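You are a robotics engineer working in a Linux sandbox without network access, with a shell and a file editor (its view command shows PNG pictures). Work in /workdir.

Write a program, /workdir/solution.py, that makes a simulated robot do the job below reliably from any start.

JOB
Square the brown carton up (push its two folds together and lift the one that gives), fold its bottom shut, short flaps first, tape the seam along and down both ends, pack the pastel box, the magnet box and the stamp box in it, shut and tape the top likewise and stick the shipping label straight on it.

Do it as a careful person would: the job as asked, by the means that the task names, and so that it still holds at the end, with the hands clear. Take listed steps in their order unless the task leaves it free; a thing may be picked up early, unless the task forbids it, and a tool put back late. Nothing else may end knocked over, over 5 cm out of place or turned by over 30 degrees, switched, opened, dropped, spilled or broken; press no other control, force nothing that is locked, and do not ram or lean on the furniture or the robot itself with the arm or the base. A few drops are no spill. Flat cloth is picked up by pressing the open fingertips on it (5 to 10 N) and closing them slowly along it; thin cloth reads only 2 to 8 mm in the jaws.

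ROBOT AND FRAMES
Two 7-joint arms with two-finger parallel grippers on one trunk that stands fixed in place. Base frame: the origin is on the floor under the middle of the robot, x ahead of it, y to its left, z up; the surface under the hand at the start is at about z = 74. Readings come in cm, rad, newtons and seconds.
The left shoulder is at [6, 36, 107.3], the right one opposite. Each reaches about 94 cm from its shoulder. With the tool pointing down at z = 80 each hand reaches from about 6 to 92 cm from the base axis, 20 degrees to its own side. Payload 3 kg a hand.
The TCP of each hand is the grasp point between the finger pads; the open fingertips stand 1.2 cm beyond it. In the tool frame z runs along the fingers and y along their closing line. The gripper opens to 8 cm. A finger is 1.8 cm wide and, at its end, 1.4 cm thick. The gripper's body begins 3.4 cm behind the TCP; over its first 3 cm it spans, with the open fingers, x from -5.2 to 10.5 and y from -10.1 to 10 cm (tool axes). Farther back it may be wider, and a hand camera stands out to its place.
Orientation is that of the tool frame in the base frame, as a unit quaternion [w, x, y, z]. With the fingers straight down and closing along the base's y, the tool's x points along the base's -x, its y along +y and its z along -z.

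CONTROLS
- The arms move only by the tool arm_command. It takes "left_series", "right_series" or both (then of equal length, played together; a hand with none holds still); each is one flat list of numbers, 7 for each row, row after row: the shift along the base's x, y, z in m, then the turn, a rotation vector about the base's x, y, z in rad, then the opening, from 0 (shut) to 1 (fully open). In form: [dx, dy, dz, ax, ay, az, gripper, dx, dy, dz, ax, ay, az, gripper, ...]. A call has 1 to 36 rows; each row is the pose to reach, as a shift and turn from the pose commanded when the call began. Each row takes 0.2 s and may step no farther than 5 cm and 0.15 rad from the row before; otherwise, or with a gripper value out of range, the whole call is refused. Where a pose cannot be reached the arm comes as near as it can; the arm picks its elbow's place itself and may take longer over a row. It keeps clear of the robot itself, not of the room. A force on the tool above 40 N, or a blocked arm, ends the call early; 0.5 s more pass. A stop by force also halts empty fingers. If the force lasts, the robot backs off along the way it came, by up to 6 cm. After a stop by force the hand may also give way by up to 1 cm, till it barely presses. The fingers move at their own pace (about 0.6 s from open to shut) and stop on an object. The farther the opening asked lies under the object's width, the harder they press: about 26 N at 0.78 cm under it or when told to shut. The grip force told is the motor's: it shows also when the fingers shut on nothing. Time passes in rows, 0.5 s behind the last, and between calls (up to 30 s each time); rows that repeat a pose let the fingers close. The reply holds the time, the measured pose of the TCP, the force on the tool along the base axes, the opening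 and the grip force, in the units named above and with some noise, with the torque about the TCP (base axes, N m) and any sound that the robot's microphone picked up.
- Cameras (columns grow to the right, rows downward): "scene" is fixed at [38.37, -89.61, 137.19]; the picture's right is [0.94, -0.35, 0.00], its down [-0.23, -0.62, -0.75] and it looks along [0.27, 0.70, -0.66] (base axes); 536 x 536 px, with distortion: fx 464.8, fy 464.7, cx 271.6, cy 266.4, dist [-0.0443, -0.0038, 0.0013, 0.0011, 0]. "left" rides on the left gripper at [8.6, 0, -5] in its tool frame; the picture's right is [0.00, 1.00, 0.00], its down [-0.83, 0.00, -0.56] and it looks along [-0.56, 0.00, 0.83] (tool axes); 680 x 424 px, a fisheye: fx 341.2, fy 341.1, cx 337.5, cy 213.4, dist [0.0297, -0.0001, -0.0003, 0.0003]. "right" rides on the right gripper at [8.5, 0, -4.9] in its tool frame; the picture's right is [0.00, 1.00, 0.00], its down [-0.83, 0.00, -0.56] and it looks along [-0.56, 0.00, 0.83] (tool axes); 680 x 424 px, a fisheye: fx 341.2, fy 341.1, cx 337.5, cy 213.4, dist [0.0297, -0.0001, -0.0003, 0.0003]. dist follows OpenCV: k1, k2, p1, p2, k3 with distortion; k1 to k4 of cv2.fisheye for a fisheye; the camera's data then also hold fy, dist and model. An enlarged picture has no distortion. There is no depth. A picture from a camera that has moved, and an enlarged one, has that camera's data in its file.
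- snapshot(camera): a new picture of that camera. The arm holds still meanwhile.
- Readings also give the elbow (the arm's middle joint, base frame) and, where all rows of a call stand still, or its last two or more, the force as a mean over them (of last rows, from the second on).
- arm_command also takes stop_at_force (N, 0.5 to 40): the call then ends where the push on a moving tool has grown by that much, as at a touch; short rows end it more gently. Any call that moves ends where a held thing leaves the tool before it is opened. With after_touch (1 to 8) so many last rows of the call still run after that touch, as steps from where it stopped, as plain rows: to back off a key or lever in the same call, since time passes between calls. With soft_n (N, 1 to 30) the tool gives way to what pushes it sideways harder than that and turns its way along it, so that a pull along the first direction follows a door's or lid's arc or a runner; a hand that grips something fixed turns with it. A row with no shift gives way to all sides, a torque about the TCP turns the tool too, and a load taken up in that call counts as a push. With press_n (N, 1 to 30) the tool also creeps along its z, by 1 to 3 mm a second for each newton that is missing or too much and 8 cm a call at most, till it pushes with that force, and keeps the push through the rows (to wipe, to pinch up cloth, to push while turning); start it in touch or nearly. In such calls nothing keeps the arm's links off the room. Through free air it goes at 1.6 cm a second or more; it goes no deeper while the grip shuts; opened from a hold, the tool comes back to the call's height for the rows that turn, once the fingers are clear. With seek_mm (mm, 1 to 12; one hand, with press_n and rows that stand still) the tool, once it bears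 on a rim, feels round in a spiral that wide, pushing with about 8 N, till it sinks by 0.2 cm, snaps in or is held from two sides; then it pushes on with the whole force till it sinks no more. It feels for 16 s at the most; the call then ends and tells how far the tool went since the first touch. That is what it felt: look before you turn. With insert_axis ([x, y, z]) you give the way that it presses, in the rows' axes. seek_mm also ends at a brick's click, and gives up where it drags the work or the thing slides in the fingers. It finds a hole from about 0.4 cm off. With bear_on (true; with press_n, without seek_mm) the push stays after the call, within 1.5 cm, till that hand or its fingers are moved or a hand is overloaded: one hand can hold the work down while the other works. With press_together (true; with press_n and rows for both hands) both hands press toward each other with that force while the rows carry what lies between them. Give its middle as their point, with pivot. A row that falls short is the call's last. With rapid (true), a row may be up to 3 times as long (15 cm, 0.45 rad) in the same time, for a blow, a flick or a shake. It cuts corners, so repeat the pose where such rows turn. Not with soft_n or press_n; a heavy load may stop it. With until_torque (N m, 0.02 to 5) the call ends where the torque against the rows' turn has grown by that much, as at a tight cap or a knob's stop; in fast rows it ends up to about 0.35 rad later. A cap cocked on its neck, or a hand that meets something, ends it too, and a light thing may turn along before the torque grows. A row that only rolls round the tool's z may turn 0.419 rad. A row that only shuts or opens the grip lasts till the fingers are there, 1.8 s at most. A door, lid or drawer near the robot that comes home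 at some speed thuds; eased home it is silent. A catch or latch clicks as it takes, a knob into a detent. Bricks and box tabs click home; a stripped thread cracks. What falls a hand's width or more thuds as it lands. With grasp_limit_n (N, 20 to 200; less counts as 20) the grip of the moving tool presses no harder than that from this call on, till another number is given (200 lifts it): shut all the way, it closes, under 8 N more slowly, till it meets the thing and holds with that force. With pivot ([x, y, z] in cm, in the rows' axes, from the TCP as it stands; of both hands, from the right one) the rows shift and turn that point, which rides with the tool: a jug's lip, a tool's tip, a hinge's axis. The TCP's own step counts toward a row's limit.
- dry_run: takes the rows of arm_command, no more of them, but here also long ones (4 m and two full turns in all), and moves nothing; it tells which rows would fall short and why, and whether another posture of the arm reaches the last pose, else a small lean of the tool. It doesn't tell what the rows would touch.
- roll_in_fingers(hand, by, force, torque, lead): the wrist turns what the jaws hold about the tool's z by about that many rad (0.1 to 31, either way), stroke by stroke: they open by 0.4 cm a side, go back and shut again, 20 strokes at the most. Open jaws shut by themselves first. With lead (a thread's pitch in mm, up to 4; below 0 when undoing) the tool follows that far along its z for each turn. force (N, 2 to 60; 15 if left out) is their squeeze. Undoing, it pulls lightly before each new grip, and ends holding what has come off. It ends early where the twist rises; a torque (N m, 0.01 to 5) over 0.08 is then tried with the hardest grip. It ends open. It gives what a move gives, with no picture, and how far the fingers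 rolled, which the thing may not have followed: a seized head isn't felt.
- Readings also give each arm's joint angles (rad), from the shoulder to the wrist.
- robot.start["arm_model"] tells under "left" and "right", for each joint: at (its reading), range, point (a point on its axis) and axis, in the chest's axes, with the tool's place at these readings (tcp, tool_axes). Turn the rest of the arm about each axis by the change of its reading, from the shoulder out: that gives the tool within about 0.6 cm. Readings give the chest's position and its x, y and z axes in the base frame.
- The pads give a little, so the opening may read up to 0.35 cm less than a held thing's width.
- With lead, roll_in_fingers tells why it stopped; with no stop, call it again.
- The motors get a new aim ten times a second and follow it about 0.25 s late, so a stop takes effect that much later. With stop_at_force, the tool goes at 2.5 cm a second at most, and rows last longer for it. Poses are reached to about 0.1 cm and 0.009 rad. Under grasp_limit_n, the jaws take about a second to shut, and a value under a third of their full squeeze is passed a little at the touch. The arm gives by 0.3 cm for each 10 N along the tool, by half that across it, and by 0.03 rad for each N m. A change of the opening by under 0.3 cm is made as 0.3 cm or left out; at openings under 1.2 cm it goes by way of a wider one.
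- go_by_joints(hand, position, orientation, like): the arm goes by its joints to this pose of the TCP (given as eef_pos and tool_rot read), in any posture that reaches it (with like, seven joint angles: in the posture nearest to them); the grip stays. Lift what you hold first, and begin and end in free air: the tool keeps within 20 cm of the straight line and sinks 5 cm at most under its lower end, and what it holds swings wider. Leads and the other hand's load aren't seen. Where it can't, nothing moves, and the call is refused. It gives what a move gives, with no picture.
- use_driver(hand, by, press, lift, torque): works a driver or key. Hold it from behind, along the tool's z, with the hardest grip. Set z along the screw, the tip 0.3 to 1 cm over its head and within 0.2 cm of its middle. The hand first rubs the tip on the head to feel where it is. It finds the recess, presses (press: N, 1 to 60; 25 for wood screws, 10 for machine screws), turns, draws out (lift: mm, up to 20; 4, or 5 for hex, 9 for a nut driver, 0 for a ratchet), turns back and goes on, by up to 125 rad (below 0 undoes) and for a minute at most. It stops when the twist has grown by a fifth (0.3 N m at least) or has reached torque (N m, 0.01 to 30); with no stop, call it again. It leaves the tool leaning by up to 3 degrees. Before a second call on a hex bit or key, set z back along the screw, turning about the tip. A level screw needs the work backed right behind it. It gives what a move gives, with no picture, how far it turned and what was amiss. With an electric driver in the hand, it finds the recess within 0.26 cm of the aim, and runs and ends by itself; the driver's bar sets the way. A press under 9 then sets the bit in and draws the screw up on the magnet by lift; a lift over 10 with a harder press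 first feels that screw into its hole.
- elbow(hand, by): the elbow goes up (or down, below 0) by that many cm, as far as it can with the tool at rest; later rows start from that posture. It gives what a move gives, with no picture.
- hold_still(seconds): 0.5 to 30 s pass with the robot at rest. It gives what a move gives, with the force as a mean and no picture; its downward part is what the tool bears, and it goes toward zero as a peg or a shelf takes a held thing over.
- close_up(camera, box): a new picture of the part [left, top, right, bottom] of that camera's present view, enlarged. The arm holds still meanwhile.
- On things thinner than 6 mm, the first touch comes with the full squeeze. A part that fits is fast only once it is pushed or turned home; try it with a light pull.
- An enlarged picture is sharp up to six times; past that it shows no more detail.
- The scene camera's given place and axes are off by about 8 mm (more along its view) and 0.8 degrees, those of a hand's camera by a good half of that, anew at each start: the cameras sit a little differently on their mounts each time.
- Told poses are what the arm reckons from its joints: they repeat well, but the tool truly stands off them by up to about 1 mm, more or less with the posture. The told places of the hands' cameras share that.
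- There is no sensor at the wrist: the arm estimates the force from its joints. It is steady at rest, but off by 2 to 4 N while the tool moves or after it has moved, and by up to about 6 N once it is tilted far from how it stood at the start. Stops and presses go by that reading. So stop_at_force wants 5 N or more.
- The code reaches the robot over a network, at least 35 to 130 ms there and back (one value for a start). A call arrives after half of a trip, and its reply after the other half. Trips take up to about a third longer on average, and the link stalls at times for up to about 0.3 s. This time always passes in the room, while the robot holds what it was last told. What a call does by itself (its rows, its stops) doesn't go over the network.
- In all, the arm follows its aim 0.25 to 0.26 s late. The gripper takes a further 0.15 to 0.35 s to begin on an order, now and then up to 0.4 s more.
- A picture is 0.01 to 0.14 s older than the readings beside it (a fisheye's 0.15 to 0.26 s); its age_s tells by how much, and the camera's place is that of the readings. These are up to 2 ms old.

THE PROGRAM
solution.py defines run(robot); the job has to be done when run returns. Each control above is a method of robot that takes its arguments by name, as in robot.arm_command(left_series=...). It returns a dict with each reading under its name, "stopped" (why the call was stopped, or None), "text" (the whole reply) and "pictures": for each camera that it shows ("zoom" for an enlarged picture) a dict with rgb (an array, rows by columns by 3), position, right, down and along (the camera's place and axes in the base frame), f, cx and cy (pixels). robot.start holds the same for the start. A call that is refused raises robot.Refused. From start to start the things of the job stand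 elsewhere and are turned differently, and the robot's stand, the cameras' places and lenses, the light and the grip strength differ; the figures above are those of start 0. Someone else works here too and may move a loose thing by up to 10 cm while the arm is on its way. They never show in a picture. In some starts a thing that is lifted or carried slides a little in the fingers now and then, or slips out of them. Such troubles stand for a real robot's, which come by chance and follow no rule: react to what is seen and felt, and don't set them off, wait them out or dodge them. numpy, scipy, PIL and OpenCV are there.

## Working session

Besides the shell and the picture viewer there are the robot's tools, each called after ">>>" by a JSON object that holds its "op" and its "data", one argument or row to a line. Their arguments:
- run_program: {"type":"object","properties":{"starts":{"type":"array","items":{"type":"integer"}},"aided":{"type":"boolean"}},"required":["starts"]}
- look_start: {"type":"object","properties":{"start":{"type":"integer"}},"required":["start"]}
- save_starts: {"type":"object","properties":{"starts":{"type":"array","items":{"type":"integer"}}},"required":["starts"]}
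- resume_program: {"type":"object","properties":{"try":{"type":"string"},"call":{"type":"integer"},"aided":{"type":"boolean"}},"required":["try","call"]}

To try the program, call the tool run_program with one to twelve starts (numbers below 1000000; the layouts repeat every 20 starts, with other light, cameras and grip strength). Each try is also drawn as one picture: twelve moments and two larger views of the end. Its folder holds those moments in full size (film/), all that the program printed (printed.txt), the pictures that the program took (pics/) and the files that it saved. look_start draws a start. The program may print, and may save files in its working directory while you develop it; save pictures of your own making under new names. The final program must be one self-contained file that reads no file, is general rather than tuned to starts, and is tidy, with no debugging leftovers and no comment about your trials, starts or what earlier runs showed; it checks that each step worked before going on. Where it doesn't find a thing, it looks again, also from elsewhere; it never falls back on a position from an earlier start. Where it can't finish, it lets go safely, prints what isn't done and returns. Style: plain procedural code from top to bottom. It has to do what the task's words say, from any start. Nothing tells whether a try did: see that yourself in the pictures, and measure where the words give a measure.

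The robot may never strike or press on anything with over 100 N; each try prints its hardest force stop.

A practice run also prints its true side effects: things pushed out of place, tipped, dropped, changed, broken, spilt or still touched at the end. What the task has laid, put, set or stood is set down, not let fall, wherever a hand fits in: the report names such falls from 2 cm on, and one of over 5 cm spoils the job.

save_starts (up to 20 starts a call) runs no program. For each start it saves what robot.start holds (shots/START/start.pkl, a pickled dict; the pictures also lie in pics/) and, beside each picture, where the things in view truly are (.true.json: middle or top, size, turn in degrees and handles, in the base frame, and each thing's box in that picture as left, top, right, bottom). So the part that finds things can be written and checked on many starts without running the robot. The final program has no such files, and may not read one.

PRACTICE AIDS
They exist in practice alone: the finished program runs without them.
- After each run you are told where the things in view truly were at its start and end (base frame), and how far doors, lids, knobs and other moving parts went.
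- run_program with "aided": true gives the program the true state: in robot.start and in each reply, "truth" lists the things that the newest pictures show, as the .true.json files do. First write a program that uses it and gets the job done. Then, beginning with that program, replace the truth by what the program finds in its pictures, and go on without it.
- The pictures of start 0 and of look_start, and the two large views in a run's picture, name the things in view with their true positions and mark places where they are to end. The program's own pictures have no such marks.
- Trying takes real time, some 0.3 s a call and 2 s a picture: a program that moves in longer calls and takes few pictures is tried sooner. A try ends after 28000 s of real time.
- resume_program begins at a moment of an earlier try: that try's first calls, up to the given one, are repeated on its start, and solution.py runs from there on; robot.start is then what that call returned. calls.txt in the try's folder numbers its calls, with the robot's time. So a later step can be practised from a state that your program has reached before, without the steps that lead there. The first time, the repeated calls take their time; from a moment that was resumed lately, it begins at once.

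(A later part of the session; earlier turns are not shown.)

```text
truly, at the start (base frame, cm): brown carton middle [58.3, -29.0, 74.2], turned -91.0 degrees; pastel box middle [49.4, 5.3, 75.3], turned 70.0 degrees; brown carton inside top [53.8, -28.9, 81.8], turned -91.0 degrees; magnet box middle [69.8, -8.0, 75.6], turned -27.0 degrees; stamp box middle [51.1, -11.0, 75.8], turned -20.0 degrees; shipping label middle [64.3, 4.0, 81.5], turned -84.0 degrees; brown carton back bottom flap middle [49.2, -43.9, 75.1], turned to 0.0 degrees (shut 90.0, open 0.0); brown carton back wall middle [58.1, -44.0, 75.1], turned to 178.0 degrees (shut 90.0, open 0.0); brown carton back top flap middle [67.0, -44.1, 75.1], turned to 0.0 degrees (shut 90.0, open 0.0); label feeder middle [66.9, 4.2, 77.7], turned -84.0 degrees; brown carton front bottom flap middle [49.4, -28.9, 74.2], turned to 0.0 degrees (shut 90.0, open 0.0); brown carton left bottom flap middle [49.8, -25.4, 74.8], turned to 0.0 degrees (shut 90.0, open 0.0); brown carton left wall middle [58.3, -25.5, 74.8], turned to 2.0 degrees (shut 90.0, open 0.0); red tape gun middle [57.9, -65.6, 76.9], turned 10.0 degrees; brown carton front top flap middle [67.2, -29.1, 74.2], turned to 0.0 degrees (shut 90.0, open 0.0); brown carton left top flap middle [66.8, -25.5, 74.8], turned to 0.0 degrees (shut 90.0, open 0.0)
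truly, at the end (base frame, cm): brown carton middle [52.4, -23.8, 79.2], turned 65.0 degrees; pastel box middle [47.5, 5.3, 75.3], turned 70.0 degrees; brown carton inside top [59.4, -27.0, 74.8], turned 65.0 degrees; magnet box middle [69.8, -8.0, 75.6], turned -27.0 degrees; stamp box middle [51.1, -11.0, 75.8], turned -20.0 degrees; shipping label middle [64.3, 4.0, 81.5], turned -84.0 degrees; brown carton left top flap middle [54.7, -37.1, 87.7], turned to 0.2 degrees (shut 90.0, open 0.0); brown carton front top flap middle [52.5, -23.8, 88.1], turned to 1.0 degrees (shut 90.0, open 0.0); brown carton back top flap middle [66.4, -30.1, 88.1], turned to 0.9 degrees (shut 90.0, open 0.0); brown carton left wall middle [54.7, -37.1, 79.2], turned to 89.0 degrees (shut 90.0, open 0.0); brown carton right top flap middle [64.2, -16.8, 87.7], turned to -0.0 degrees (shut 90.0, open 0.0); label feeder middle [66.9, 4.2, 77.7], turned -84.0 degrees; brown carton back wall middle [66.4, -30.1, 79.2], turned to 91.0 degrees (shut 90.0, open 0.0); brown carton left bottom flap middle [56.3, -33.6, 74.8], turned to 93.2 degrees (shut 90.0, open 0.0); brown carton front bottom flap middle [55.9, -25.4, 74.2], turned to 90.5 degrees (shut 90.0, open 0.0); brown carton right wall middle [64.2, -16.8, 79.2], turned to 89.0 degrees (shut 90.0, open 0.0)
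truly, parts that move: brown carton back bottom flap turns from 90 (shut) to 0 (open) degrees: 0 at the start, -2 to 90.7 on the way, 90.3 at the end; brown carton back wall turns from 90 (shut) to 0 (open) degrees: 178 at the start, 71.2 to 178 on the way, 91 at the end; brown carton back top flap turns from 90 (shut) to 0 (open) degrees: 0 at the start, 0 to 3.5 on the way, 0.9 at the end; brown carton front bottom flap turns from 90 (shut) to 0 (open) degrees: 0 at the start, 0 to 90.6 on the way, 90.5 at the end; brown carton left bottom flap turns from 90 (shut) to 0 (open) degrees: 0 at the start, -0.2 to 159.8 on the way, 93.2 at the end; brown carton left wall turns from 90 (shut) to 0 (open) degrees: 2 at the start, 2 to 108.8 on the way, 89 at the end; brown carton front top flap turns from 90 (shut) to 0 (open) degrees: 0 at the start, -1.9 to 3.3 on the way, 1 at the end; brown carton left top flap turns from 90 (shut) to 0 (open) degrees: 0 at the start, 0 to 0.2 on the way, 0.2 at the end
Stopped: the magnet box was not found. Not done: open top, pack, fold top, tape top, stick label.

start 212: the program ran to its end; ended at 1174 s after 721 calls; force stops 1, the hardest at 40 N; side effects: none; picture: runs/093_start212/film.png
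truly, at the start (base frame, cm): brown carton middle [45.3, -21.1, 74.2], turned -91.0 degrees; pastel box middle [35.9, 8.7, 75.3], turned -77.0 degrees; brown carton inside top [40.8, -21.0, 81.8], turned -91.0 degrees; magnet box middle [46.0, -1.3, 75.6], turned 80.0 degrees; stamp box middle [59.0, -2.4, 75.8], turned 85.0 degrees; shipping label middle [51.2, 12.8, 81.5], turned -90.0 degrees; label feeder middle [53.8, 12.8, 77.7], turned -90.0 degrees; brown carton back top flap middle [53.8, -36.3, 75.1], turned to 0.0 degrees (shut 90.0, open 0.0); brown carton right top flap middle [53.4, -39.8, 74.4], turned to -0.0 degrees (shut 90.0, open 0.0); brown carton back wall middle [44.9, -36.1, 75.1], turned to 178.0 degrees (shut 90.0, open 0.0); brown carton right wall middle [44.9, -39.6, 74.4], turned to 2.0 degrees (shut 90.0, open 0.0); carton leaflet middle [76.6, -24.3, 87.3], turned -90.0 degrees; brown carton front top flap middle [54.1, -21.3, 74.2], turned to 0.0 degrees (shut 90.0, open 0.0); brown carton left top flap middle [53.8, -17.8, 74.8], turned to 0.0 degrees (shut 90.0, open 0.0); brown carton back bottom flap middle [36.1, -35.9, 75.1], turned to 0.0 degrees (shut 90.0, open 0.0); brown carton right bottom flap middle [36.4, -39.4, 74.4], turned to -0.0 degrees (shut 90.0, open 0.0)
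truly, at the end (base frame, cm): brown carton middle [49.5, -17.7, 79.2], turned -2.0 degrees; shipping label middle [49.2, -22.2, 84.5], turned -92.0 degrees; brown carton front top flap middle [49.4, -21.5, 84.3], turned to 90.7 degrees (shut 90.0, open 0.0); brown carton back top flap middle [49.2, -29.3, 84.3], turned to 90.5 degrees (shut 90.0, open 0.0); brown carton back wall middle [49.1, -33.1, 79.2], turned to 90.6 degrees (shut 90.0, open 0.0); brown carton left top flap middle [41.9, -25.2, 83.5], turned to 97.0 degrees (shut 90.0, open 0.0); brown carton right top flap middle [56.7, -25.7, 83.5], turned to 95.7 degrees (shut 90.0, open 0.0); red tape gun middle [48.1, -60.3, 76.9], turned 10.0 degrees; label feeder middle [53.8, 12.8, 77.7], turned -90.0 degrees; brown carton left wall middle [38.1, -25.1, 79.2], turned to 89.4 degrees (shut 90.0, open 0.0); brown carton right wall middle [60.5, -25.8, 79.2], turned to 89.4 degrees (shut 90.0, open 0.0); carton leaflet middle [76.6, -24.3, 87.3], turned -90.0 degrees
truly, parts that move: brown carton back top flap turns from 90 (shut) to 0 (open) degrees: 0 at the start, -122.6 to 90.8 on the way, 90.5 at the end; brown carton right top flap turns from 90 (shut) to 0 (open) degrees: -0 at the start, -36.6 to 161 on the way, 95.7 at the end; brown carton back wall turns from 90 (shut) to 0 (open) degrees: 178 at the start, 71.3 to 178 on the way, 90.6 at the end; brown carton right wall turns from 90 (shut) to 0 (open) degrees: 2 at the start, 2 to 108.7 on the way, 89.4 at the end; brown carton front top flap turns from 90 (shut) to 0 (open) degrees: 0 at the start, -124.2 to 90.8 on the way, 90.7 at the end; brown carton left top flap turns from 90 (shut) to 0 (open) degrees: 0 at the start, -35.9 to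 160.5 on the way, 97 at the end; brown carton back bottom flap turns from 90 (shut) to 0 (open) degrees: 0 at the start, -2 to 90.7 on the way, 90 at the end; brown carton right bottom flap turns from 90 (shut) to 0 (open) degrees: -0 at the start, -1.1 to 162.6 on the way, 93 at the end
The carton is packed, taped and labelled.

start 213: the program ran to its end; ended at 1105 s after 661 calls; force stops 0; side effects: none; picture: runs/093_start213/film.png
truly, at the start (base frame, cm): brown carton middle [72.3, -10.8, 74.2], turned -87.0 degrees; pastel box middle [53.5, 16.7, 75.3], turned -91.0 degrees; brown carton inside top [67.9, -11.0, 81.8], turned -87.0 degrees; magnet box middle [62.1, 5.8, 75.6], turned -101.0 degrees; stamp box middle [66.2, 17.4, 75.8], turned 73.0 degrees; shipping label middle [80.3, 14.6, 81.5], turned -61.0 degrees; brown carton back bottom flap middle [64.1, -26.1, 75.1], turned to 0.0 degrees (shut 90.0, open 0.0); brown carton front bottom flap middle [63.4, -11.2, 74.2], turned to 0.0 degrees (shut 90.0, open 0.0); brown carton left bottom flap middle [63.7, -7.6, 74.8], turned to 0.0 degrees (shut 90.0, open 0.0); brown carton right bottom flap middle [64.7, -29.6, 74.4], turned to -0.0 degrees (shut 90.0, open 0.0); brown carton back wall middle [73.0, -25.7, 75.1], turned to 178.0 degrees (shut 90.0, open 0.0); brown carton left wall middle [72.2, -7.3, 74.8], turned to 2.0 degrees (shut 90.0, open 0.0); brown carton right wall middle [73.1, -29.3, 74.4], turned to 2.0 degrees (shut 90.0, open 0.0); label feeder middle [82.6, 15.9, 77.7], turned -61.0 degrees; brown carton back top flap middle [81.9, -25.4, 75.1], turned to 0.0 degrees (shut 90.0, open 0.0); brown carton left top flap middle [80.7, -6.9, 74.8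], turned to 0.0 degrees (shut 90.0, open 0.0)
truly, at the end (base frame, cm): brown carton middle [61.2, -13.4, 79.2], turned 0.0 degrees; shipping label middle [61.4, -17.8, 84.5], turned -89.0 degrees; brown carton back top flap middle [61.6, -24.9, 84.3], turned to 90.3 degrees (shut 90.0, open 0.0); brown carton front top flap middle [61.3, -17.2, 84.3], turned to 90.5 degrees (shut 90.0, open 0.0); brown carton back wall middle [61.6, -28.7, 79.2], turned to 91.4 degrees (shut 90.0, open 0.0); brown carton left top flap middle [54.1, -21.0, 83.6], turned to 94.7 degrees (shut 90.0, open 0.0); brown carton right top flap middle [68.8, -21.1, 83.6], turned to 95.3 degrees (shut 90.0, open 0.0); red tape gun middle [68.4, -50.5, 76.9], turned 10.0 degrees; brown carton left wall middle [50.3, -21.1, 79.2], turned to 88.6 degrees (shut 90.0, open 0.0); brown carton right wall middle [72.6, -21.0, 79.2], turned to 88.6 degrees (shut 90.0, open 0.0); label feeder middle [82.5, 15.9, 77.7], turned -62.0 degrees
truly, parts that move: brown carton back bottom flap turns from 90 (shut) to 0 (open) degrees: 0 at the start, -2 to 90.6 on the way, 90 at the end; brown carton front bottom flap turns from 90 (shut) to 0 (open) degrees: 0 at the start, 0 to 90.6 on the way, 90 at the end; brown carton left bottom flap turns from 90 (shut) to 0 (open) degrees: 0 at the start, -1.5 to 158.6 on the way, 90.8 at the end; brown carton right bottom flap turns from 90 (shut) to 0 (open) degrees: -0 at the start, -0.9 to 162.2 on the way, 92.8 at the end; brown carton back wall turns from 90 (shut) to 0 (open) degrees: 178 at the start, 70.8 to 178 on the way, 91.4 at the end; brown carton left wall turns from 90 (shut) to 0 (open) degrees: 2 at the start, 2 to 109.2 on the way, 88.6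 at the end; brown carton right wall turns from 90 (shut) to 0 (open) degrees: 2 at the start, 2 to 109.2 on the way, 88.6 at the end; brown carton back top flap turns from 90 (shut) to 0 (open) degrees: 0 at the start, -122.7 to 90.6 on the way, 90.3 at the end
The carton is packed, taped and labelled.

start 214: the program ran to its end; ended at 1251 s after 802 calls; force stops 0; side effects: none; picture: runs/093_start214/film.png
truly, at the start (base frame, cm): brown carton middle [68.7, -27.2, 74.2], turned -112.0 degrees; pastel box middle [48.2, -6.5, 75.3], turned 127.0 degrees; brown carton inside top [64.5, -25.5, 81.8], turned -112.0 degrees; magnet box middle [49.4, 10.3, 75.6], turned -51.0 degrees; stamp box middle [66.1, -4.4, 75.8], turned -118.0 degrees; shipping label middle [78.3, 1.8, 81.5], turned -121.0 degrees; brown carton back bottom flap middle [54.8, -37.7, 75.1], turned to 0.0 degrees (shut 90.0, open 0.0); brown carton right bottom flap middle [53.8, -41.1, 74.4], turned to -0.0 degrees (shut 90.0, open 0.0); brown carton back wall middle [63.0, -41.1, 75.1], turned to 178.0 degrees (shut 90.0, open 0.0); brown carton right wall middle [61.7, -44.4, 74.4], turned to 2.0 degrees (shut 90.0, open 0.0); brown carton front bottom flap middle [60.4, -23.9, 74.2], turned to 0.0 degrees (shut 90.0, open 0.0); brown carton left bottom flap middle [62.1, -20.7, 74.8], turned to 0.0 degrees (shut 90.0, open 0.0); label feeder middle [80.5, 0.5, 77.7], turned -121.0 degrees; brown carton back top flap middle [71.2, -44.4, 75.1], turned to 0.0 degrees (shut 90.0, open 0.0); brown carton left wall middle [70.0, -23.9, 74.8], turned to 2.0 degrees (shut 90.0, open 0.0); brown carton right top flap middle [69.6, -47.5, 74.4], turned to -0.0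 degrees (shut 90.0, open 0.0)
truly, at the end (base frame, cm): brown carton middle [55.9, -17.3, 79.2], turned 0.0 degrees; shipping label middle [56.1, -21.7, 84.5], turned -90.0 degrees; brown carton back top flap middle [56.4, -28.8, 84.3], turned to 90.3 degrees (shut 90.0, open 0.0); brown carton front top flap middle [55.9, -21.1, 84.3], turned to 90.4 degrees (shut 90.0, open 0.0); brown carton back wall middle [56.4, -32.6, 79.2], turned to 91.8 degrees (shut 90.0, open 0.0); brown carton left top flap middle [48.8, -24.8, 83.7], turned to 93.9 degrees (shut 90.0, open 0.0); brown carton right top flap middle [63.5, -25.1, 83.5], turned to 95.5 degrees (shut 90.0, open 0.0); brown carton left wall middle [45.0, -24.9, 79.2], turned to 88.2 degrees (shut 90.0, open 0.0); brown carton front bottom flap middle [55.9, -21.1, 74.2], turned to 90.0 degrees (shut 90.0, open 0.0); brown carton right wall middle [67.3, -25.0, 79.2], turned to 88.2 degrees (shut 90.0, open 0.0); red tape gun middle [63.3, -65.3, 76.9], turned 10.0 degrees; label feeder middle [80.5, 0.5, 77.7], turned -121.0 degrees
truly, parts that move: brown carton back bottom flap turns from 90 (shut) to 0 (open) degrees: 0 at the start, -2 to 90.6 on the way, 90 at the end; brown carton right bottom flap turns from 90 (shut) to 0 (open) degrees: -0 at the start, -0.3 to 162.1 on the way, 92.5 at the end; brown carton back wall turns from 90 (shut) to 0 (open) degrees: 178 at the start, 70.7 to 178 on the way, 91.8 at the end; brown carton right wall turns from 90 (shut) to 0 (open) degrees: 2 at the start, 2 to 109.3 on the way, 88.2 at the end; brown carton front bottom flap turns from 90 (shut) to 0 (open) degrees: 0 at the start, -0.1 to 90.5 on the way, 90 at the end; brown carton left bottom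 flap turns from 90 (shut) to 0 (open) degrees: 0 at the start, 0 to 159 on the way, 90.9 at the end; brown carton back top flap turns from 90 (shut) to 0 (open) degrees: 0 at the start, -123 to 90.5 on the way, 90.3 at the end; brown carton left wall turns from 90 (shut) to 0 (open) degrees: 2 at the start, 2 to 109.3 on the way, 88.2 at the end
The carton is packed, taped and labelled.

start 215: the program ran to its end; ended at 1006 s after 638 calls; force stops 0; side effects: none; picture: runs/093_start215/film.png
truly, at the start (base frame, cm): brown carton middle [54.5, -10.6, 74.2], turned -96.0 degrees; pastel box middle [48.2, 6.3, 75.3], turned 16.0 degrees; brown carton inside top [50.1, -10.1, 81.8], turned -96.0 degrees; magnet box middle [45.4, 15.9, 75.6], turned 89.0 degrees; stamp box middle [36.0, 3.7, 75.8], turned 16.0 degrees; shipping label middle [66.5, 16.9, 81.5], turned -75.0 degrees; label feeder middle [69.0, 17.5, 77.7], turned -75.0 degrees; brown carton back wall middle [52.9, -25.5, 75.1], turned to 178.0 degrees (shut 90.0, open 0.0); brown carton back bottom flap middle [44.1, -24.5, 75.1], turned to 0.0 degrees (shut 90.0, open 0.0); brown carton right wall middle [52.5, -29.0, 74.4], turned to 2.0 degrees (shut 90.0, open 0.0); brown carton back top flap middle [61.7, -26.4, 75.1], turned to 0.0 degrees (shut 90.0, open 0.0); brown carton right bottom flap middle [44.1, -28.1, 74.4], turned to -0.0 degrees (shut 90.0, open 0.0); brown carton right top flap middle [61.0, -29.9, 74.4], turned to -0.0 degrees (shut 90.0, open 0.0); brown carton left wall middle [54.9, -7.1, 74.8], turned to 2.0 degrees (shut 90.0, open 0.0); brown carton front bottom flap middle [45.7, -9.6, 74.2], turned to 0.0 degrees (shut 90.0, open 0.0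); brown carton front top flap middle [63.3, -11.5, 74.2], turned to 0.0 degrees (shut 90.0, open 0.0)
truly, at the end (base frame, cm): brown carton middle [57.0, -14.5, 79.2], turned 0.0 degrees; shipping label middle [57.0, -18.9, 84.5], turned -90.0 degrees; brown carton front top flap middle [57.1, -18.3, 84.3], turned to 90.5 degrees (shut 90.0, open 0.0); brown carton back top flap middle [57.4, -26.0, 84.3], turned to 90.4 degrees (shut 90.0, open 0.0); brown carton back wall middle [57.5, -29.8, 79.2], turned to 91.2 degrees (shut 90.0, open 0.0); red tape gun middle [53.4, -50.4, 76.9], turned 10.0 degrees; brown carton left top flap middle [49.9, -22.1, 83.6], turned to 94.5 degrees (shut 90.0, open 0.0); brown carton right top flap middle [64.6, -22.2, 83.6], turned to 95.1 degrees (shut 90.0, open 0.0); brown carton left wall middle [46.1, -22.3, 79.2], turned to 88.8 degrees (shut 90.0, open 0.0); brown carton right wall middle [68.4, -22.1, 79.2], turned to 88.8 degrees (shut 90.0, open 0.0); label feeder middle [69.0, 17.5, 77.7], turned -75.0 degrees; carton leaflet middle [88.8, -12.5, 87.3], turned -89.0 degrees
truly, parts that move: brown carton back wall turns from 90 (shut) to 0 (open) degrees: 178 at the start, 71.1 to 178 on the way, 91.2 at the end; brown carton back bottom flap turns from 90 (shut) to 0 (open) degrees: 0 at the start, -1.9 to 90.7 on the way, 90 at the end; brown carton right wall turns from 90 (shut) to 0 (open) degrees: 2 at the start, 2 to 108.9 on the way, 88.8 at the end; brown carton back top flap turns from 90 (shut) to 0 (open) degrees: 0 at the start, -122.4 to 90.6 on the way, 90.4 at the end; brown carton right bottom flap turns from 90 (shut) to 0 (open) degrees: -0 at the start, -0.6 to 162.3 on the way, 92.6 at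 the end; brown carton right top flap turns from 90 (shut) to 0 (open) degrees: -0 at the start, -36.2 to 160.4 on the way, 95.1 at the end; brown carton left wall turns from 90 (shut) to 0 (open) degrees: 2 at the start, 2 to 108.9 on the way, 88.8 at the end; brown carton front bottom flap turns from 90 (shut) to 0 (open) degrees: 0 at the start, -0.1 to 90.5 on the way, 90 at the end
The carton is packed, taped and labelled.

start 219: the program ran to its end; ended at 1150 s after 716 calls; force stops 0; side effects: none; picture: runs/093_start219/film.png
truly, at the start (base frame, cm): brown carton middle [58.3, -21.7, 74.2], turned -52.0 degrees; pastel box middle [58.0, 13.3, 75.3], turned -16.0 degrees; brown carton inside top [54.8, -24.4, 81.8], turned -52.0 degrees; magnet box middle [53.3, -1.8, 75.6], turned 17.0 degrees; stamp box middle [80.0, -11.6, 75.8], turned 124.0 degrees; shipping label middle [77.4, 8.8, 81.5], turned -97.0 degrees; brown carton back bottom flap middle [60.5, -38.9, 75.1], turned to 0.0 degrees (shut 90.0, open 0.0); brown carton front bottom flap middle [51.3, -27.1, 74.2], turned to 0.0 degrees (shut 90.0, open 0.0); brown carton left bottom flap middle [49.4, -24.1, 74.8], turned to 0.0 degrees (shut 90.0, open 0.0); brown carton right bottom flap middle [62.9, -41.5, 74.4], turned to -0.0 degrees (shut 90.0, open 0.0); brown carton back wall middle [67.5, -33.5, 75.1], turned to 178.0 degrees (shut 90.0, open 0.0); brown carton left wall middle [56.2, -18.9, 74.8], turned to 2.0 degrees (shut 90.0, open 0.0); brown carton right wall middle [69.7, -36.3, 74.4], turned to 2.0 degrees (shut 90.0, open 0.0); brown carton back top flap middle [74.5, -28.1, 75.1], turned to 0.0 degrees (shut 90.0, open 0.0); brown carton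 front top flap middle [65.3, -16.2, 74.2], turned to 0.0 degrees (shut 90.0, open 0.0); brown carton left top flap middle [62.9, -13.7, 74.8], turned to 0.0 degrees (shut 90.0, open 0.0)
truly, at the end (base frame, cm): brown carton middle [57.7, -15.4, 79.2], turned 1.0 degrees; shipping label middle [57.9, -19.9, 84.5], turned -89.0 degrees; brown carton front top flap middle [57.7, -19.3, 84.3], turned to 90.6 degrees (shut 90.0, open 0.0); brown carton back top flap middle [58.0, -27.0, 84.3], turned to 90.4 degrees (shut 90.0, open 0.0); brown carton back wall middle [58.0, -30.8, 79.2], turned to 90.7 degrees (shut 90.0, open 0.0); brown carton left top flap middle [50.5, -23.1, 83.6], turned to 95.4 degrees (shut 90.0, open 0.0); brown carton right top flap middle [65.2, -23.1, 83.7], turned to 93.8 degrees (shut 90.0, open 0.0); brown carton left wall middle [46.7, -23.2, 79.2], turned to 89.3 degrees (shut 90.0, open 0.0); red tape gun middle [63.4, -60.6, 76.9], turned 10.0 degrees; brown carton right wall middle [69.1, -23.0, 79.2], turned to 89.3 degrees (shut 90.0, open 0.0); label feeder middle [79.9, 8.5, 77.7], turned -97.0 degrees
truly, parts that move: brown carton back bottom flap turns from 90 (shut) to 0 (open) degrees: 0 at the start, -2 to 90.7 on the way, 90 at the end; brown carton front bottom flap turns from 90 (shut) to 0 (open) degrees: 0 at the start, 0 to 90.6 on the way, 90 at the end; brown carton left bottom flap turns from 90 (shut) to 0 (open) degrees: 0 at the start, -0.2 to 156.7 on the way, 89.7 at the end; brown carton right bottom flap turns from 90 (shut) to 0 (open) degrees: -0 at the start, -1 to 162.3 on the way, 92.7 at the end; brown carton back wall turns from 90 (shut) to 0 (open) degrees: 178 at the start, 70.6 to 178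 on the way, 90.7 at the end; brown carton left wall turns from 90 (shut) to 0 (open) degrees: 2 at the start, 2 to 109.4 on the way, 89.3 at the end; brown carton right wall turns from 90 (shut) to 0 (open) degrees: 2 at the start, 2 to 109.4 on the way, 89.3 at the end; brown carton back top flap turns from 90 (shut) to 0 (open) degrees: 0 at the start, -122.8 to 90.7 on the way, 90.4 at the end
The carton is packed, taped and labelled.

start 200: the program ran to its end; ended at 168 s after 126 calls; force stops 0; side effects: none; picture: runs/093_start200/film.png
truly, at the start (base frame, cm): brown carton middle [61.0, -26.5, 74.2], turned -90.0 degrees; pastel box middle [48.6, -7.0, 75.3], turned 79.0 degrees; brown carton inside top [56.5, -26.5, 81.8], turned -90.0 degrees; magnet box middle [56.2, 10.5, 75.6], turned -86.0 degrees; stamp box middle [58.4, -8.4, 75.8], turned 36.0 degrees; shipping label middle [72.0, 2.5, 81.5], turned -90.0 degrees; brown carton back bottom flap middle [52.1, -41.5, 75.1], turned to 0.0 degrees (shut 90.0, open 0.0); brown carton right bottom flap middle [52.5, -45.0, 74.4], turned to -0.0 degrees (shut 90.0, open 0.0); brown carton back wall middle [61.0, -41.5, 75.1], turned to 178.0 degrees (shut 90.0, open 0.0); brown carton right wall middle [61.0, -45.0, 74.4], turned to 2.0 degrees (shut 90.0, open 0.0); brown carton front bottom flap middle [52.1, -26.5, 74.2], turned to 0.0 degrees (shut 90.0, open 0.0); brown carton left bottom flap middle [52.5, -23.0, 74.8], turned to 0.0 degrees (shut 90.0, open 0.0); brown carton left wall middle [61.0, -23.0, 74.8], turned to 2.0 degrees (shut 90.0, open 0.0); brown carton back top flap middle [69.9, -41.5, 75.1], turned to 0.0 degrees (shut 90.0, open 0.0); brown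 carton front top flap middle [69.9, -26.5, 74.2], turned to 0.0 degrees (shut 90.0, open 0.0); brown carton left top flap middle [69.5, -23.0, 74.8], turned to 0.0 degrees (shut 90.0, open 0.0)
truly, at the end (base frame, cm): brown carton middle [57.7, -27.2, 74.2], turned -94.0 degrees; pastel box middle [48.6, -7.0, 75.3], turned 79.0 degrees; brown carton inside top [53.3, -26.9, 81.8], turned -94.0 degrees; magnet box middle [56.2, 10.5, 75.6], turned -86.0 degrees; stamp box middle [64.6, -11.4, 75.8], turned 39.0 degrees; shipping label middle [72.0, 2.5, 81.5], turned -90.0 degrees; red tape gun middle [62.9, -65.6, 76.9], turned 10.0 degrees; brown carton left wall middle [58.0, -23.7, 74.8], turned to 2.0 degrees (shut 90.0, open 0.0); brown carton right wall middle [56.3, -45.7, 74.4], turned to 2.0 degrees (shut 90.0, open 0.0); brown carton left bottom flap middle [49.5, -23.1, 74.8], turned to 0.0 degrees (shut 90.0, open 0.0); brown carton back wall middle [56.6, -42.2, 75.1], turned to 178.0 degrees (shut 90.0, open 0.0); brown carton left top flap middle [66.5, -24.4, 74.8], turned to 0.0 degrees (shut 90.0, open 0.0); brown carton right bottom flap middle [47.8, -45.0, 74.4], turned to -0.0 degrees (shut 90.0, open 0.0); brown carton back top flap middle [65.4, -42.9, 75.1], turned to 0.0 degrees (shut 90.0, open 0.0); brown carton back bottom flap middle [47.7, -41.5, 75.1], turned to 0.0 degrees (shut 90.0, open 0.0); label feeder middle [74.6, 2.5, 77.7], turned -90.0 degrees
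truly, parts that move: brown carton back bottom flap turns from 90 (shut) to 0 (open) degrees: 0 at the start, 0 to 0 on the way, 0 at the end; brown carton right bottom flap turns from 90 (shut) to 0 (open) degrees: -0 at the start, -0 to -0 on the way, -0 at the end; brown carton back wall turns from 90 (shut) to 0 (open) degrees: 178 at the start, 178 to 178 on the way, 178 at the end; brown carton right wall turns from 90 (shut) to 0 (open) degrees: 2 at the start, 2 to 2 on the way, 2 at the end; brown carton front bottom flap turns from 90 (shut) to 0 (open) degrees: 0 at the start, 0 to 0.1 on the way, 0.1 at the end; brown carton left bottom flap turns from 90 (shut) to 0 (open) degrees: 0 at the start, 0 to 0 on the way, 0 at the end; brown carton left wall turns from 90 (shut) to 0 (open) degrees: 2 at the start, 2 to 2 on the way, 2 at the end; brown carton back top flap turns from 90 (shut) to 0 (open) degrees: 0 at the start, 0 to 0 on the way, 0 at the end
Stopped: the flat carton did not open. Not done: open carton, stand up, square up, fold bottom, tape bottom, turn over, open top, pack, fold top, tape top, stick label.

start 209: the program ran to its end; ended at 1040 s after 661 calls; force stops 2, the hardest at 40 N; side effects: none; picture: runs/093_start209/film.png
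truly, at the start (base frame, cm): brown carton middle [48.6, -16.7, 74.2], turned -102.0 degrees; pastel box middle [40.9, 2.9, 75.3], turned 172.0 degrees; brown carton inside top [44.2, -15.7, 81.8], turned -102.0 degrees; magnet box middle [41.7, 13.3, 75.6], turned 80.0 degrees; stamp box middle [52.5, 6.2, 75.8], turned -83.0 degrees; shipping label middle [63.8, 10.7, 81.5], turned -97.0 degrees; brown carton back top flap middle [54.1, -33.2, 75.1], turned to 0.0 degrees (shut 90.0, open 0.0); brown carton back wall middle [45.4, -31.3, 75.1], turned to 178.0 degrees (shut 90.0, open 0.0); brown carton front top flap middle [57.3, -18.5, 74.2], turned to 0.0 degrees (shut 90.0, open 0.0); brown carton left top flap middle [57.6, -15.0, 74.8], turned to 0.0 degrees (shut 90.0, open 0.0); brown carton left wall middle [49.3, -13.2, 74.8], turned to 2.0 degrees (shut 90.0, open 0.0); brown carton right top flap middle [53.0, -36.5, 74.4], turned to -0.0 degrees (shut 90.0, open 0.0); label feeder middle [66.4, 10.4, 77.7], turned -97.0 degrees; brown carton right wall middle [44.7, -34.8, 74.4], turned to 2.0 degrees (shut 90.0, open 0.0); brown carton back bottom flap middle [36.8, -29.5, 75.1], turned to 0.0 degrees (shut 90.0, open 0.0); brown carton front bottom flap middle [39.9, -14.8, 74.2], turned to 0.0 degrees (shut 90.0, open 0.0)
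truly, at the end (base frame, cm): brown carton middle [54.8, -15.3, 79.2], turned 0.0 degrees; shipping label middle [54.8, -19.7, 84.5], turned -89.0 degrees; brown carton back top flap middle [55.3, -26.8, 84.3], turned to 90.2 degrees (shut 90.0, open 0.0); brown carton front top flap middle [54.8, -19.1, 84.3], turned to 90.5 degrees (shut 90.0, open 0.0); brown carton back wall middle [55.3, -30.6, 79.2], turned to 91.9 degrees (shut 90.0, open 0.0); brown carton left top flap middle [47.6, -22.9, 83.5], turned to 95.6 degrees (shut 90.0, open 0.0); red tape gun middle [48.2, -55.2, 76.9], turned 10.0 degrees; brown carton right top flap middle [62.4, -23.0, 83.6], turned to 94.6 degrees (shut 90.0, open 0.0); label feeder middle [66.4, 10.4, 77.7], turned -97.0 degrees; brown carton left wall middle [43.8, -23.0, 79.2], turned to 88.1 degrees (shut 90.0, open 0.0); brown carton right wall middle [66.2, -22.9, 79.2], turned to 88.1 degrees (shut 90.0, open 0.0); carton leaflet middle [79.9, -29.4, 87.3], turned -99.0 degrees
truly, parts that move: brown carton back top flap turns from 90 (shut) to 0 (open) degrees: 0 at the start, -123.9 to 90.5 on the way, 90.2 at the end; brown carton back wall turns from 90 (shut) to 0 (open) degrees: 178 at the start, 70.6 to 178 on the way, 91.9 at the end; brown carton front top flap turns from 90 (shut) to 0 (open) degrees: 0 at the start, -125.6 to 90.5 on the way, 90.5 at the end; brown carton left top flap turns from 90 (shut) to 0 (open) degrees: 0 at the start, -36.5 to 161.3 on the way, 95.6 at the end; brown carton left wall turns from 90 (shut) to 0 (open) degrees: 2 at the start, 2 to 109.4 on the way, 88.1 at the end; brown carton right top flap turns from 90 (shut) to 0 (open) degrees: -0 at the start, -36.6 to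 159.9 on the way, 94.6 at the end; brown carton right wall turns from 90 (shut) to 0 (open) degrees: 2 at the start, 2 to 109.4 on the way, 88.1 at the end; brown carton back bottom flap turns from 90 (shut) to 0 (open) degrees: 0 at the start, -1.9 to 90.6 on the way, 90 at the end
The carton is packed, taped and labelled.

start 217: the program ran to its end; ended at 1073 s after 662 calls; force stops 0; side effects: none; picture: runs/093_start217/film.png
truly, at the start (base frame, cm): brown carton middle [61.3, -25.1, 74.2], turned -91.0 degrees; pastel box middle [60.7, 10.0, 75.3], turned -90.0 degrees; brown carton inside top [56.8, -25.0, 81.8], turned -91.0 degrees; magnet box middle [57.4, -4.8, 75.6], turned 146.0 degrees; stamp box middle [67.8, -2.8, 75.8], turned -30.0 degrees; shipping label middle [69.3, 10.1, 81.5], turned -79.0 degrees; label feeder middle [71.8, 10.6, 77.7], turned -79.0 degrees; brown carton back bottom flap middle [52.2, -40.0, 75.1], turned to 0.0 degrees (shut 90.0, open 0.0); brown carton right bottom flap middle [52.6, -43.5, 74.4], turned to -0.0 degrees (shut 90.0, open 0.0); brown carton back wall middle [61.1, -40.1, 75.1], turned to 178.0 degrees (shut 90.0, open 0.0); brown carton right wall middle [61.1, -43.6, 74.4], turned to 2.0 degrees (shut 90.0, open 0.0); brown carton front bottom flap middle [52.4, -25.0, 74.2], turned to 0.0 degrees (shut 90.0, open 0.0); brown carton left bottom flap middle [52.8, -21.5, 74.8], turned to 0.0 degrees (shut 90.0, open 0.0); brown carton back top flap middle [70.0, -40.2, 75.1], turned to 0.0 degrees (shut 90.0, open 0.0); brown carton right top flap middle [69.6, -43.7, 74.4], turned to -0.0 degrees (shut 90.0, open 0.0); brown carton left wall middle [61.3, -21.6, 74.8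], turned to 2.0 degrees (shut 90.0, open 0.0)
truly, at the end (base frame, cm): brown carton middle [61.1, -16.5, 79.2], turned 0.0 degrees; shipping label middle [60.8, -20.9, 84.5], turned -91.0 degrees; brown carton back top flap middle [61.1, -28.1, 84.3], turned to 90.5 degrees (shut 90.0, open 0.0); brown carton front top flap middle [61.1, -20.3, 84.3], turned to 90.7 degrees (shut 90.0, open 0.0); brown carton back wall middle [61.1, -31.9, 79.2], turned to 90.4 degrees (shut 90.0, open 0.0); brown carton left top flap middle [53.7, -24.2, 83.5], turned to 96.7 degrees (shut 90.0, open 0.0); brown carton right top flap middle [68.5, -24.2, 83.5], turned to 95.5 degrees (shut 90.0, open 0.0); label feeder middle [71.8, 10.6, 77.7], turned -79.0 degrees; brown carton left wall middle [49.9, -24.2, 79.2], turned to 89.6 degrees (shut 90.0, open 0.0); brown carton right wall middle [72.3, -24.2, 79.2], turned to 89.6 degrees (shut 90.0, open 0.0); red tape gun middle [68.4, -65.1, 76.9], turned 9.0 degrees
truly, parts that move: brown carton back bottom flap turns from 90 (shut) to 0 (open) degrees: 0 at the start, -1.9 to 90.7 on the way, 90 at the end; brown carton right bottom flap turns from 90 (shut) to 0 (open) degrees: -0 at the start, -0.9 to 163.3 on the way, 93.6 at the end; brown carton back wall turns from 90 (shut) to 0 (open) degrees: 178 at the start, 71.2 to 178 on the way, 90.4 at the end; brown carton right wall turns from 90 (shut) to 0 (open) degrees: 2 at the start, 2 to 108.8 on the way, 89.6 at the end; brown carton front bottom flap turns from 90 (shut) to 0 (open) degrees: 0 at the start, 0 to 90.7 on the way, 90 at the end; brown carton left bottom flap turns from 90 (shut) to 0 (open) degrees: 0 at the start, -1.3 to 158.7 on the way, 91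 at the end; brown carton back top flap turns from 90 (shut) to 0 (open) degrees: 0 at the start, -122.1 to 90.8 on the way, 90.5 at the end; brown carton right top flap turns from 90 (shut) to 0 (open) degrees: -0 at the start, -36.5 to 159.9 on the way, 95.5 at the end
The carton is packed, taped and labelled.
```

View /workdir/runs/093_start200/film.png

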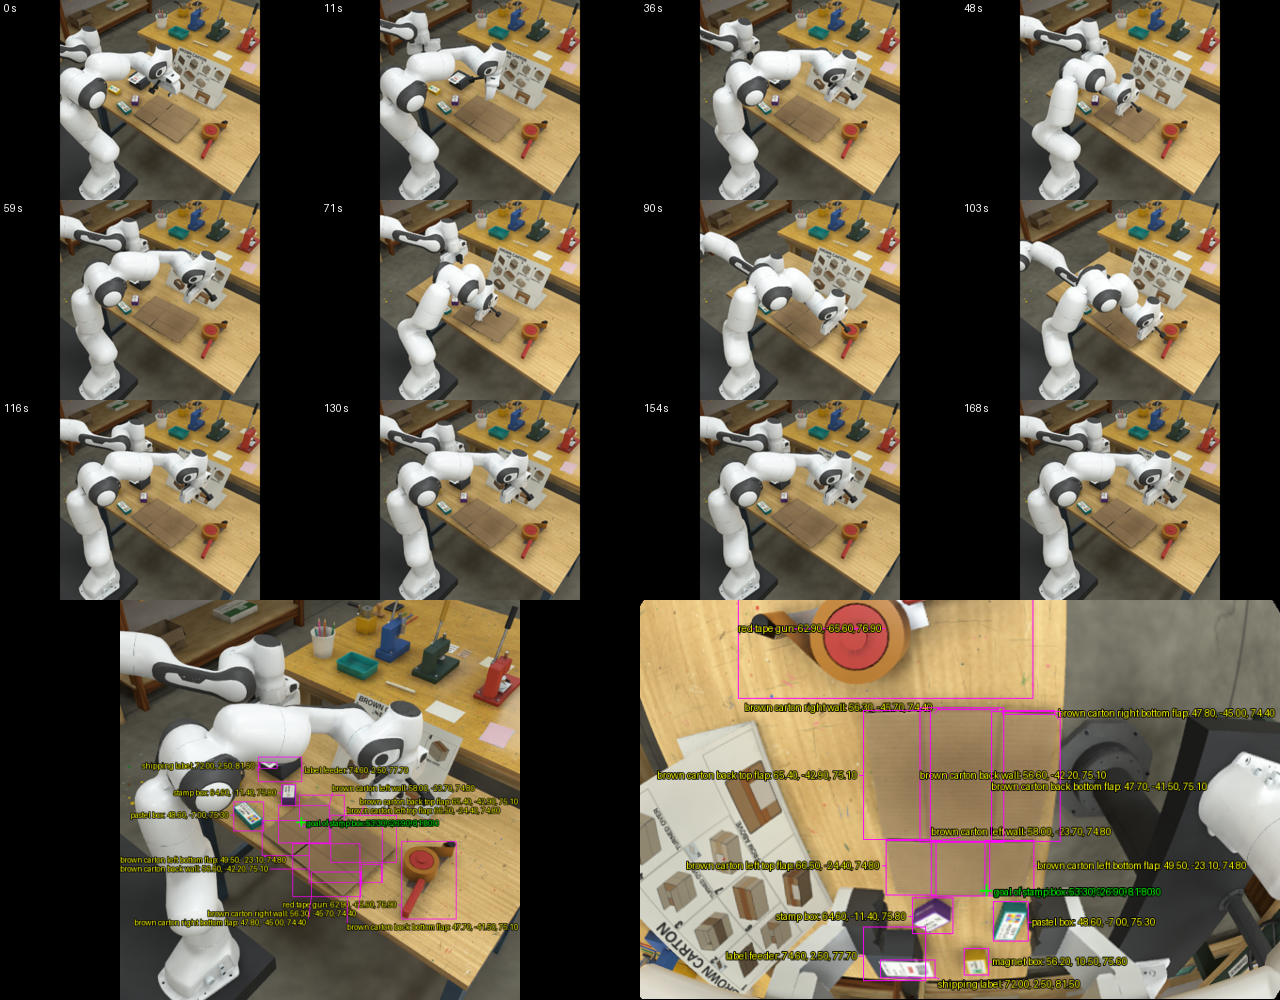

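```bash
cd /workdir; cut -c1-200 runs/093_start200/calls.txt | sed -n 20,75p; ls runs/093_start200/pics | head -50; cat dev/h.py
```

```text
20 24.3 s hold_still
21 24.3 s snapshot
22 25.4 s hold_still
23 25.4 s snapshot
24 36.3 s arm_command
25 39.0 s go_by_joints
26 39.7 s arm_command
27 40.8 s hold_still
28 40.8 s snapshot
29 41.9 s hold_still
30 41.9 s snapshot
31 45.5 s go_by_joints
32 46.2 s arm_command
33 48.4 s arm_command
34 50.5 s arm_command
35 51.7 s arm_command
36 53.8 s arm_command
37 54.8 s arm_command
38 56.7 s arm_command
39 59.2 s go_by_joints
40 60.0 s arm_command
41 60.7 s arm_command
42 61.8 s hold_still
43 61.8 s snapshot
44 62.9 s hold_still
45 62.9 s snapshot
46 65.7 s go_by_joints
47 66.4 s arm_command
48 68.6 s arm_command
49 70.7 s arm_command
50 71.9 s arm_command
51 72.6 s arm_command
52 74.7 s arm_command
53 75.7 s arm_command
54 77.6 s arm_command
55 79.4 s arm_command
56 80.3 s arm_command
57 81.3 s hold_still
58 81.4 s snapshot
59 82.4 s hold_still
60 82.5 s snapshot
61 84.2 s arm_command
62 85.2 s arm_command
63 87.5 s arm_command
64 88.9 s arm_command
65 90.5 s arm_command
66 92.2 s arm_command
67 93.7 s arm_command
68 95.1 s arm_command
69 96.2 s hold_still
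70 96.2 s snapshot
71 97.2 s hold_still
72 97.3 s snapshot
73 99.7 s arm_command
74 100.6 s arm_command
75 103.1 s arm_command
000_left.json
000_left.png
000_right.json
000_right.png
000_scene.json
000_scene.png
006_left.json
006_left.png
008_right.json
008_right.png
015_left.json
015_left.png
017_right.json
017_right.png
025_left.json
025_left.png
027_right.json
027_right.png
033_left.json
033_left.png
036_right.json
036_right.png
052_left.json
052_left.png
054_right.json
054_right.png
070_left.json
070_left.png
072_right.json
072_right.png
085_left.json
085_left.png
087_right.json
087_right.png
099_left.json
099_left.png
101_right.json
101_right.png
113_left.json
113_left.png
115_right.json
115_right.png
127_left.json
127_left.png
129_right.json
129_right.png
141_left.json
141_left.png
143_right.json
143_right.png
import glob,pickle,json,time,sys
for _f in sorted(glob.glob('/workdir/src/[a-y]_*.py')): exec(compile(open(_f).read(),_f,'exec'))
def save(im,f='/workdir/pics/m.png'): cv2.imwrite(f,np.ascontiguousarray(np.clip(im,0,255).astype(np.uint8)[...,::-1] if im.ndim==3 else np.clip(im,0,255).astype(np.uint8)))
def tile(ims,cols):
    ims=list(ims)+[np.zeros_like(ims[0])]*(-len(ims)%cols)
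    return np.vstack([np.hstack(ims[i:i+cols]) for i in range(0,len(ims),cols)])
def surveys():
    for f in sorted(glob.glob('/workdir/runs/04[78]*/survey.pkl')):
        n=int(f.split('start')[1].split('/')[0]); S.clear(); S['mount']={h:np.zeros(6) for h in HANDS}; S['cast']={h:np.zeros(2) for h in HANDS}
        pics=pickle.load(open(f,'rb')); T={t['name']:t for p in pics for t in p['truth']}
        yield n,pics,T
def true_flat(T):
    t=T['brown carton']; yaw=t['yaw']+90; c=V(*t['centre'][:2],0)-rot(Z,yaw)@Y*7.5
    return V(c[0],c[1],yaw)
def true_place(t,dy=0): return V(*t['centre'][:2],t['yaw']+dy)
def err(a,b,per=360): return 'None' if a is None else '(%.2f %.2f %.1f)'%(a[0]-b[0],a[1]-b[1],wrap(a[2]-b[2],per))
def layout(n):
    T={}
    for c in ('left','right','scene'):
        d=json.load(open(f'/workdir/shots/{n%20}/pics/000_{c}.true.json'))
        d=d if isinstance(d,list) else d.get('things',d)
        T.update({t['name']:t for t in d})
    return T
_surveys=surveys
def surveys():
    for n,pics,T in _surveys(): yield n,pics,{**layout(n),**T}
def layouts():
    L=pickle.load(open('/workdir/dev/layouts.pkl','rb'))
    if L[3]['gun'] is None: L[3]['gun']=V(53,-56,10); L[4]['gun']=V(53,-66,10)
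    L[17]['card']=V(86,-24,-6); L[7]['card']=V(90,-27,5); L[9]['card']=V(72,-28,-7)
    return L
def px(p): p=np.asarray(p); return np.stack([(42-p[...,1])*2.6,(102-p[...,0])*2.6],-1).astype(np.int32)
def draw(im,place,lo,hi,col,t=1):
    cv2.polylines(im,[px(to_base(site(*place),[(lo[0],lo[1],0),(hi[0],lo[1],0),(hi[0],hi[1],0),(lo[0],hi[1],0)]))],True,col,t)
def draw_layout(n,l):
    im=np.full((240,300,3),255,np.uint8); cv2.putText(im,str(n),(4,16),0,0.5,(0,0,0),1)
    cv2.line(im,px(V(l['table'][0],42)).tolist(),px(V(l['table'][0],-80)).tolist(),(150,150,150))
    for s in (36,-36): cv2.circle(im,px(V(12,s)).tolist(),3,(0,0,0),-1)
    draw(im,l['card'],(0,-21),(16,21),(0,0,255)); draw(im,l['gun'],(-15.3,-2.9),(-2,-0.7),(255,0,0)); draw(im,l['gun'],(-3,-6.2),(15.3,6.2),(255,0,0))
    draw(im,l['flat'],-FLAT,FLAT,(160,110,50)); draw(im,l['label'],(-3.3,-6),(8.5,6),(0,0,0)); draw(im,l['label'],-LABEL,LABEL,(120,120,120))
    for b,c in zip(BOXES,((0,160,160),(200,180,0),(150,0,200))): draw(im,l[b],-V(*BOXES[b][1])/2,V(*BOXES[b][1])/2,c,2)
    cv2.rectangle(im,(0,0),(299,239),(0,0,0)); return im
def use_layout(l):
    S.update(table=l['table'],card=l['card'],gun=l['gun'],label=l['label'],boxes={b:(l[b],BOXES[b][1]) for b in BOXES})
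def load_log(run):
    S['mount'],S['cast'],S['table'],L,P=pickle.load(open(glob.glob(f'/workdir/runs/{run}*/log.pkl')[0],'rb'))
    S['P']={p['n']:dict(p,truth=t) for p,t in P}
    return [(l[0],[S['P'][n] for n in l[1]])+l[2:] for l in L]
def crop(p,c,half=9,n=240,im=None):
    uv=project(p,V(*c)); r=int(half*p['f']/np.linalg.norm(V(*c)-p['position']))
    M=np.float32([[n/2/r,0,n/2-uv[0]*n/2/r],[0,n/2/r,n/2-uv[1]*n/2/r]])
    return cv2.warpAffine(p['rgb'] if im is None else im,M,(n,n))
def ev_im(e): return np.dstack([np.clip(-e,0,1)*200,np.clip(e,0,1)*255,e*0]).astype(np.uint8)
```

```bash
cd /workdir; ls runs/093_start210/pics | tail -24 | grep png; ls runs/093_start205/pics | tail -30 | grep png; tail -32 runs/093_start205/calls.txt | tr '\n' ';'; cat runs/093_start210/pics/$(ls runs/093_start210/pics | tail -2 | head -1)
```

```text
327_left.png
329_right.png
335_left.png
338_right.png
352_left.png
354_right.png
358_left.png
360_right.png
366_left.png
368_right.png
372_left.png
374_right.png
496_left.png
498_right.png
513_left.png
516_right.png
537_right.png
592_left.png
594_right.png
600_left.png
602_right.png
618_left.png
620_right.png
625_left.png
637_left.png
650_left.png
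662_left.png
584 928.6 s snapshot;585 931.4 s go_by_joints;586 932.6 s arm_command;587 934.3 s arm_command;588 935.3 s arm_command;589 936.1 s arm_command;590 937.4 s arm_command;591 938.3 s arm_command;592 939.1 s arm_command;593 941.6 s go_by_joints;594 943.0 s arm_command;595 944.0 s hold_still;596 944.1 s snapshot;597 946.9 s go_by_joints;598 948.0 s arm_command;599 949.8 s arm_command;600 950.8 s arm_command;601 951.5 s arm_command;602 952.8 s arm_command;603 953.7 s arm_command;604 954.5 s arm_command;605 957.0 s go_by_joints;606 958.4 s arm_command;607 959.4 s hold_still;608 959.5 s snapshot;609 962.3 s go_by_joints;610 963.4 s arm_command;611 965.1 s arm_command;612 966.1 s arm_command;613 966.9 s arm_command;614 968.0 s arm_command;615 969.0 s arm_command;{"position": [46.76, -37.56, 121.19], "right": [0.6438, 0.7652, -0.0031], "down": [0.7235, -0.6073, 0.3283], "along": [0.2494, -0.2136, -0.9445], "f": 341.2, "cx": 337.5, "cy": 213.4, "fy": 341.1, "dist": [0.0297, -0.0001, -0.0003, 0.0003], "model": "fisheye", "age_s": 0.182}
```

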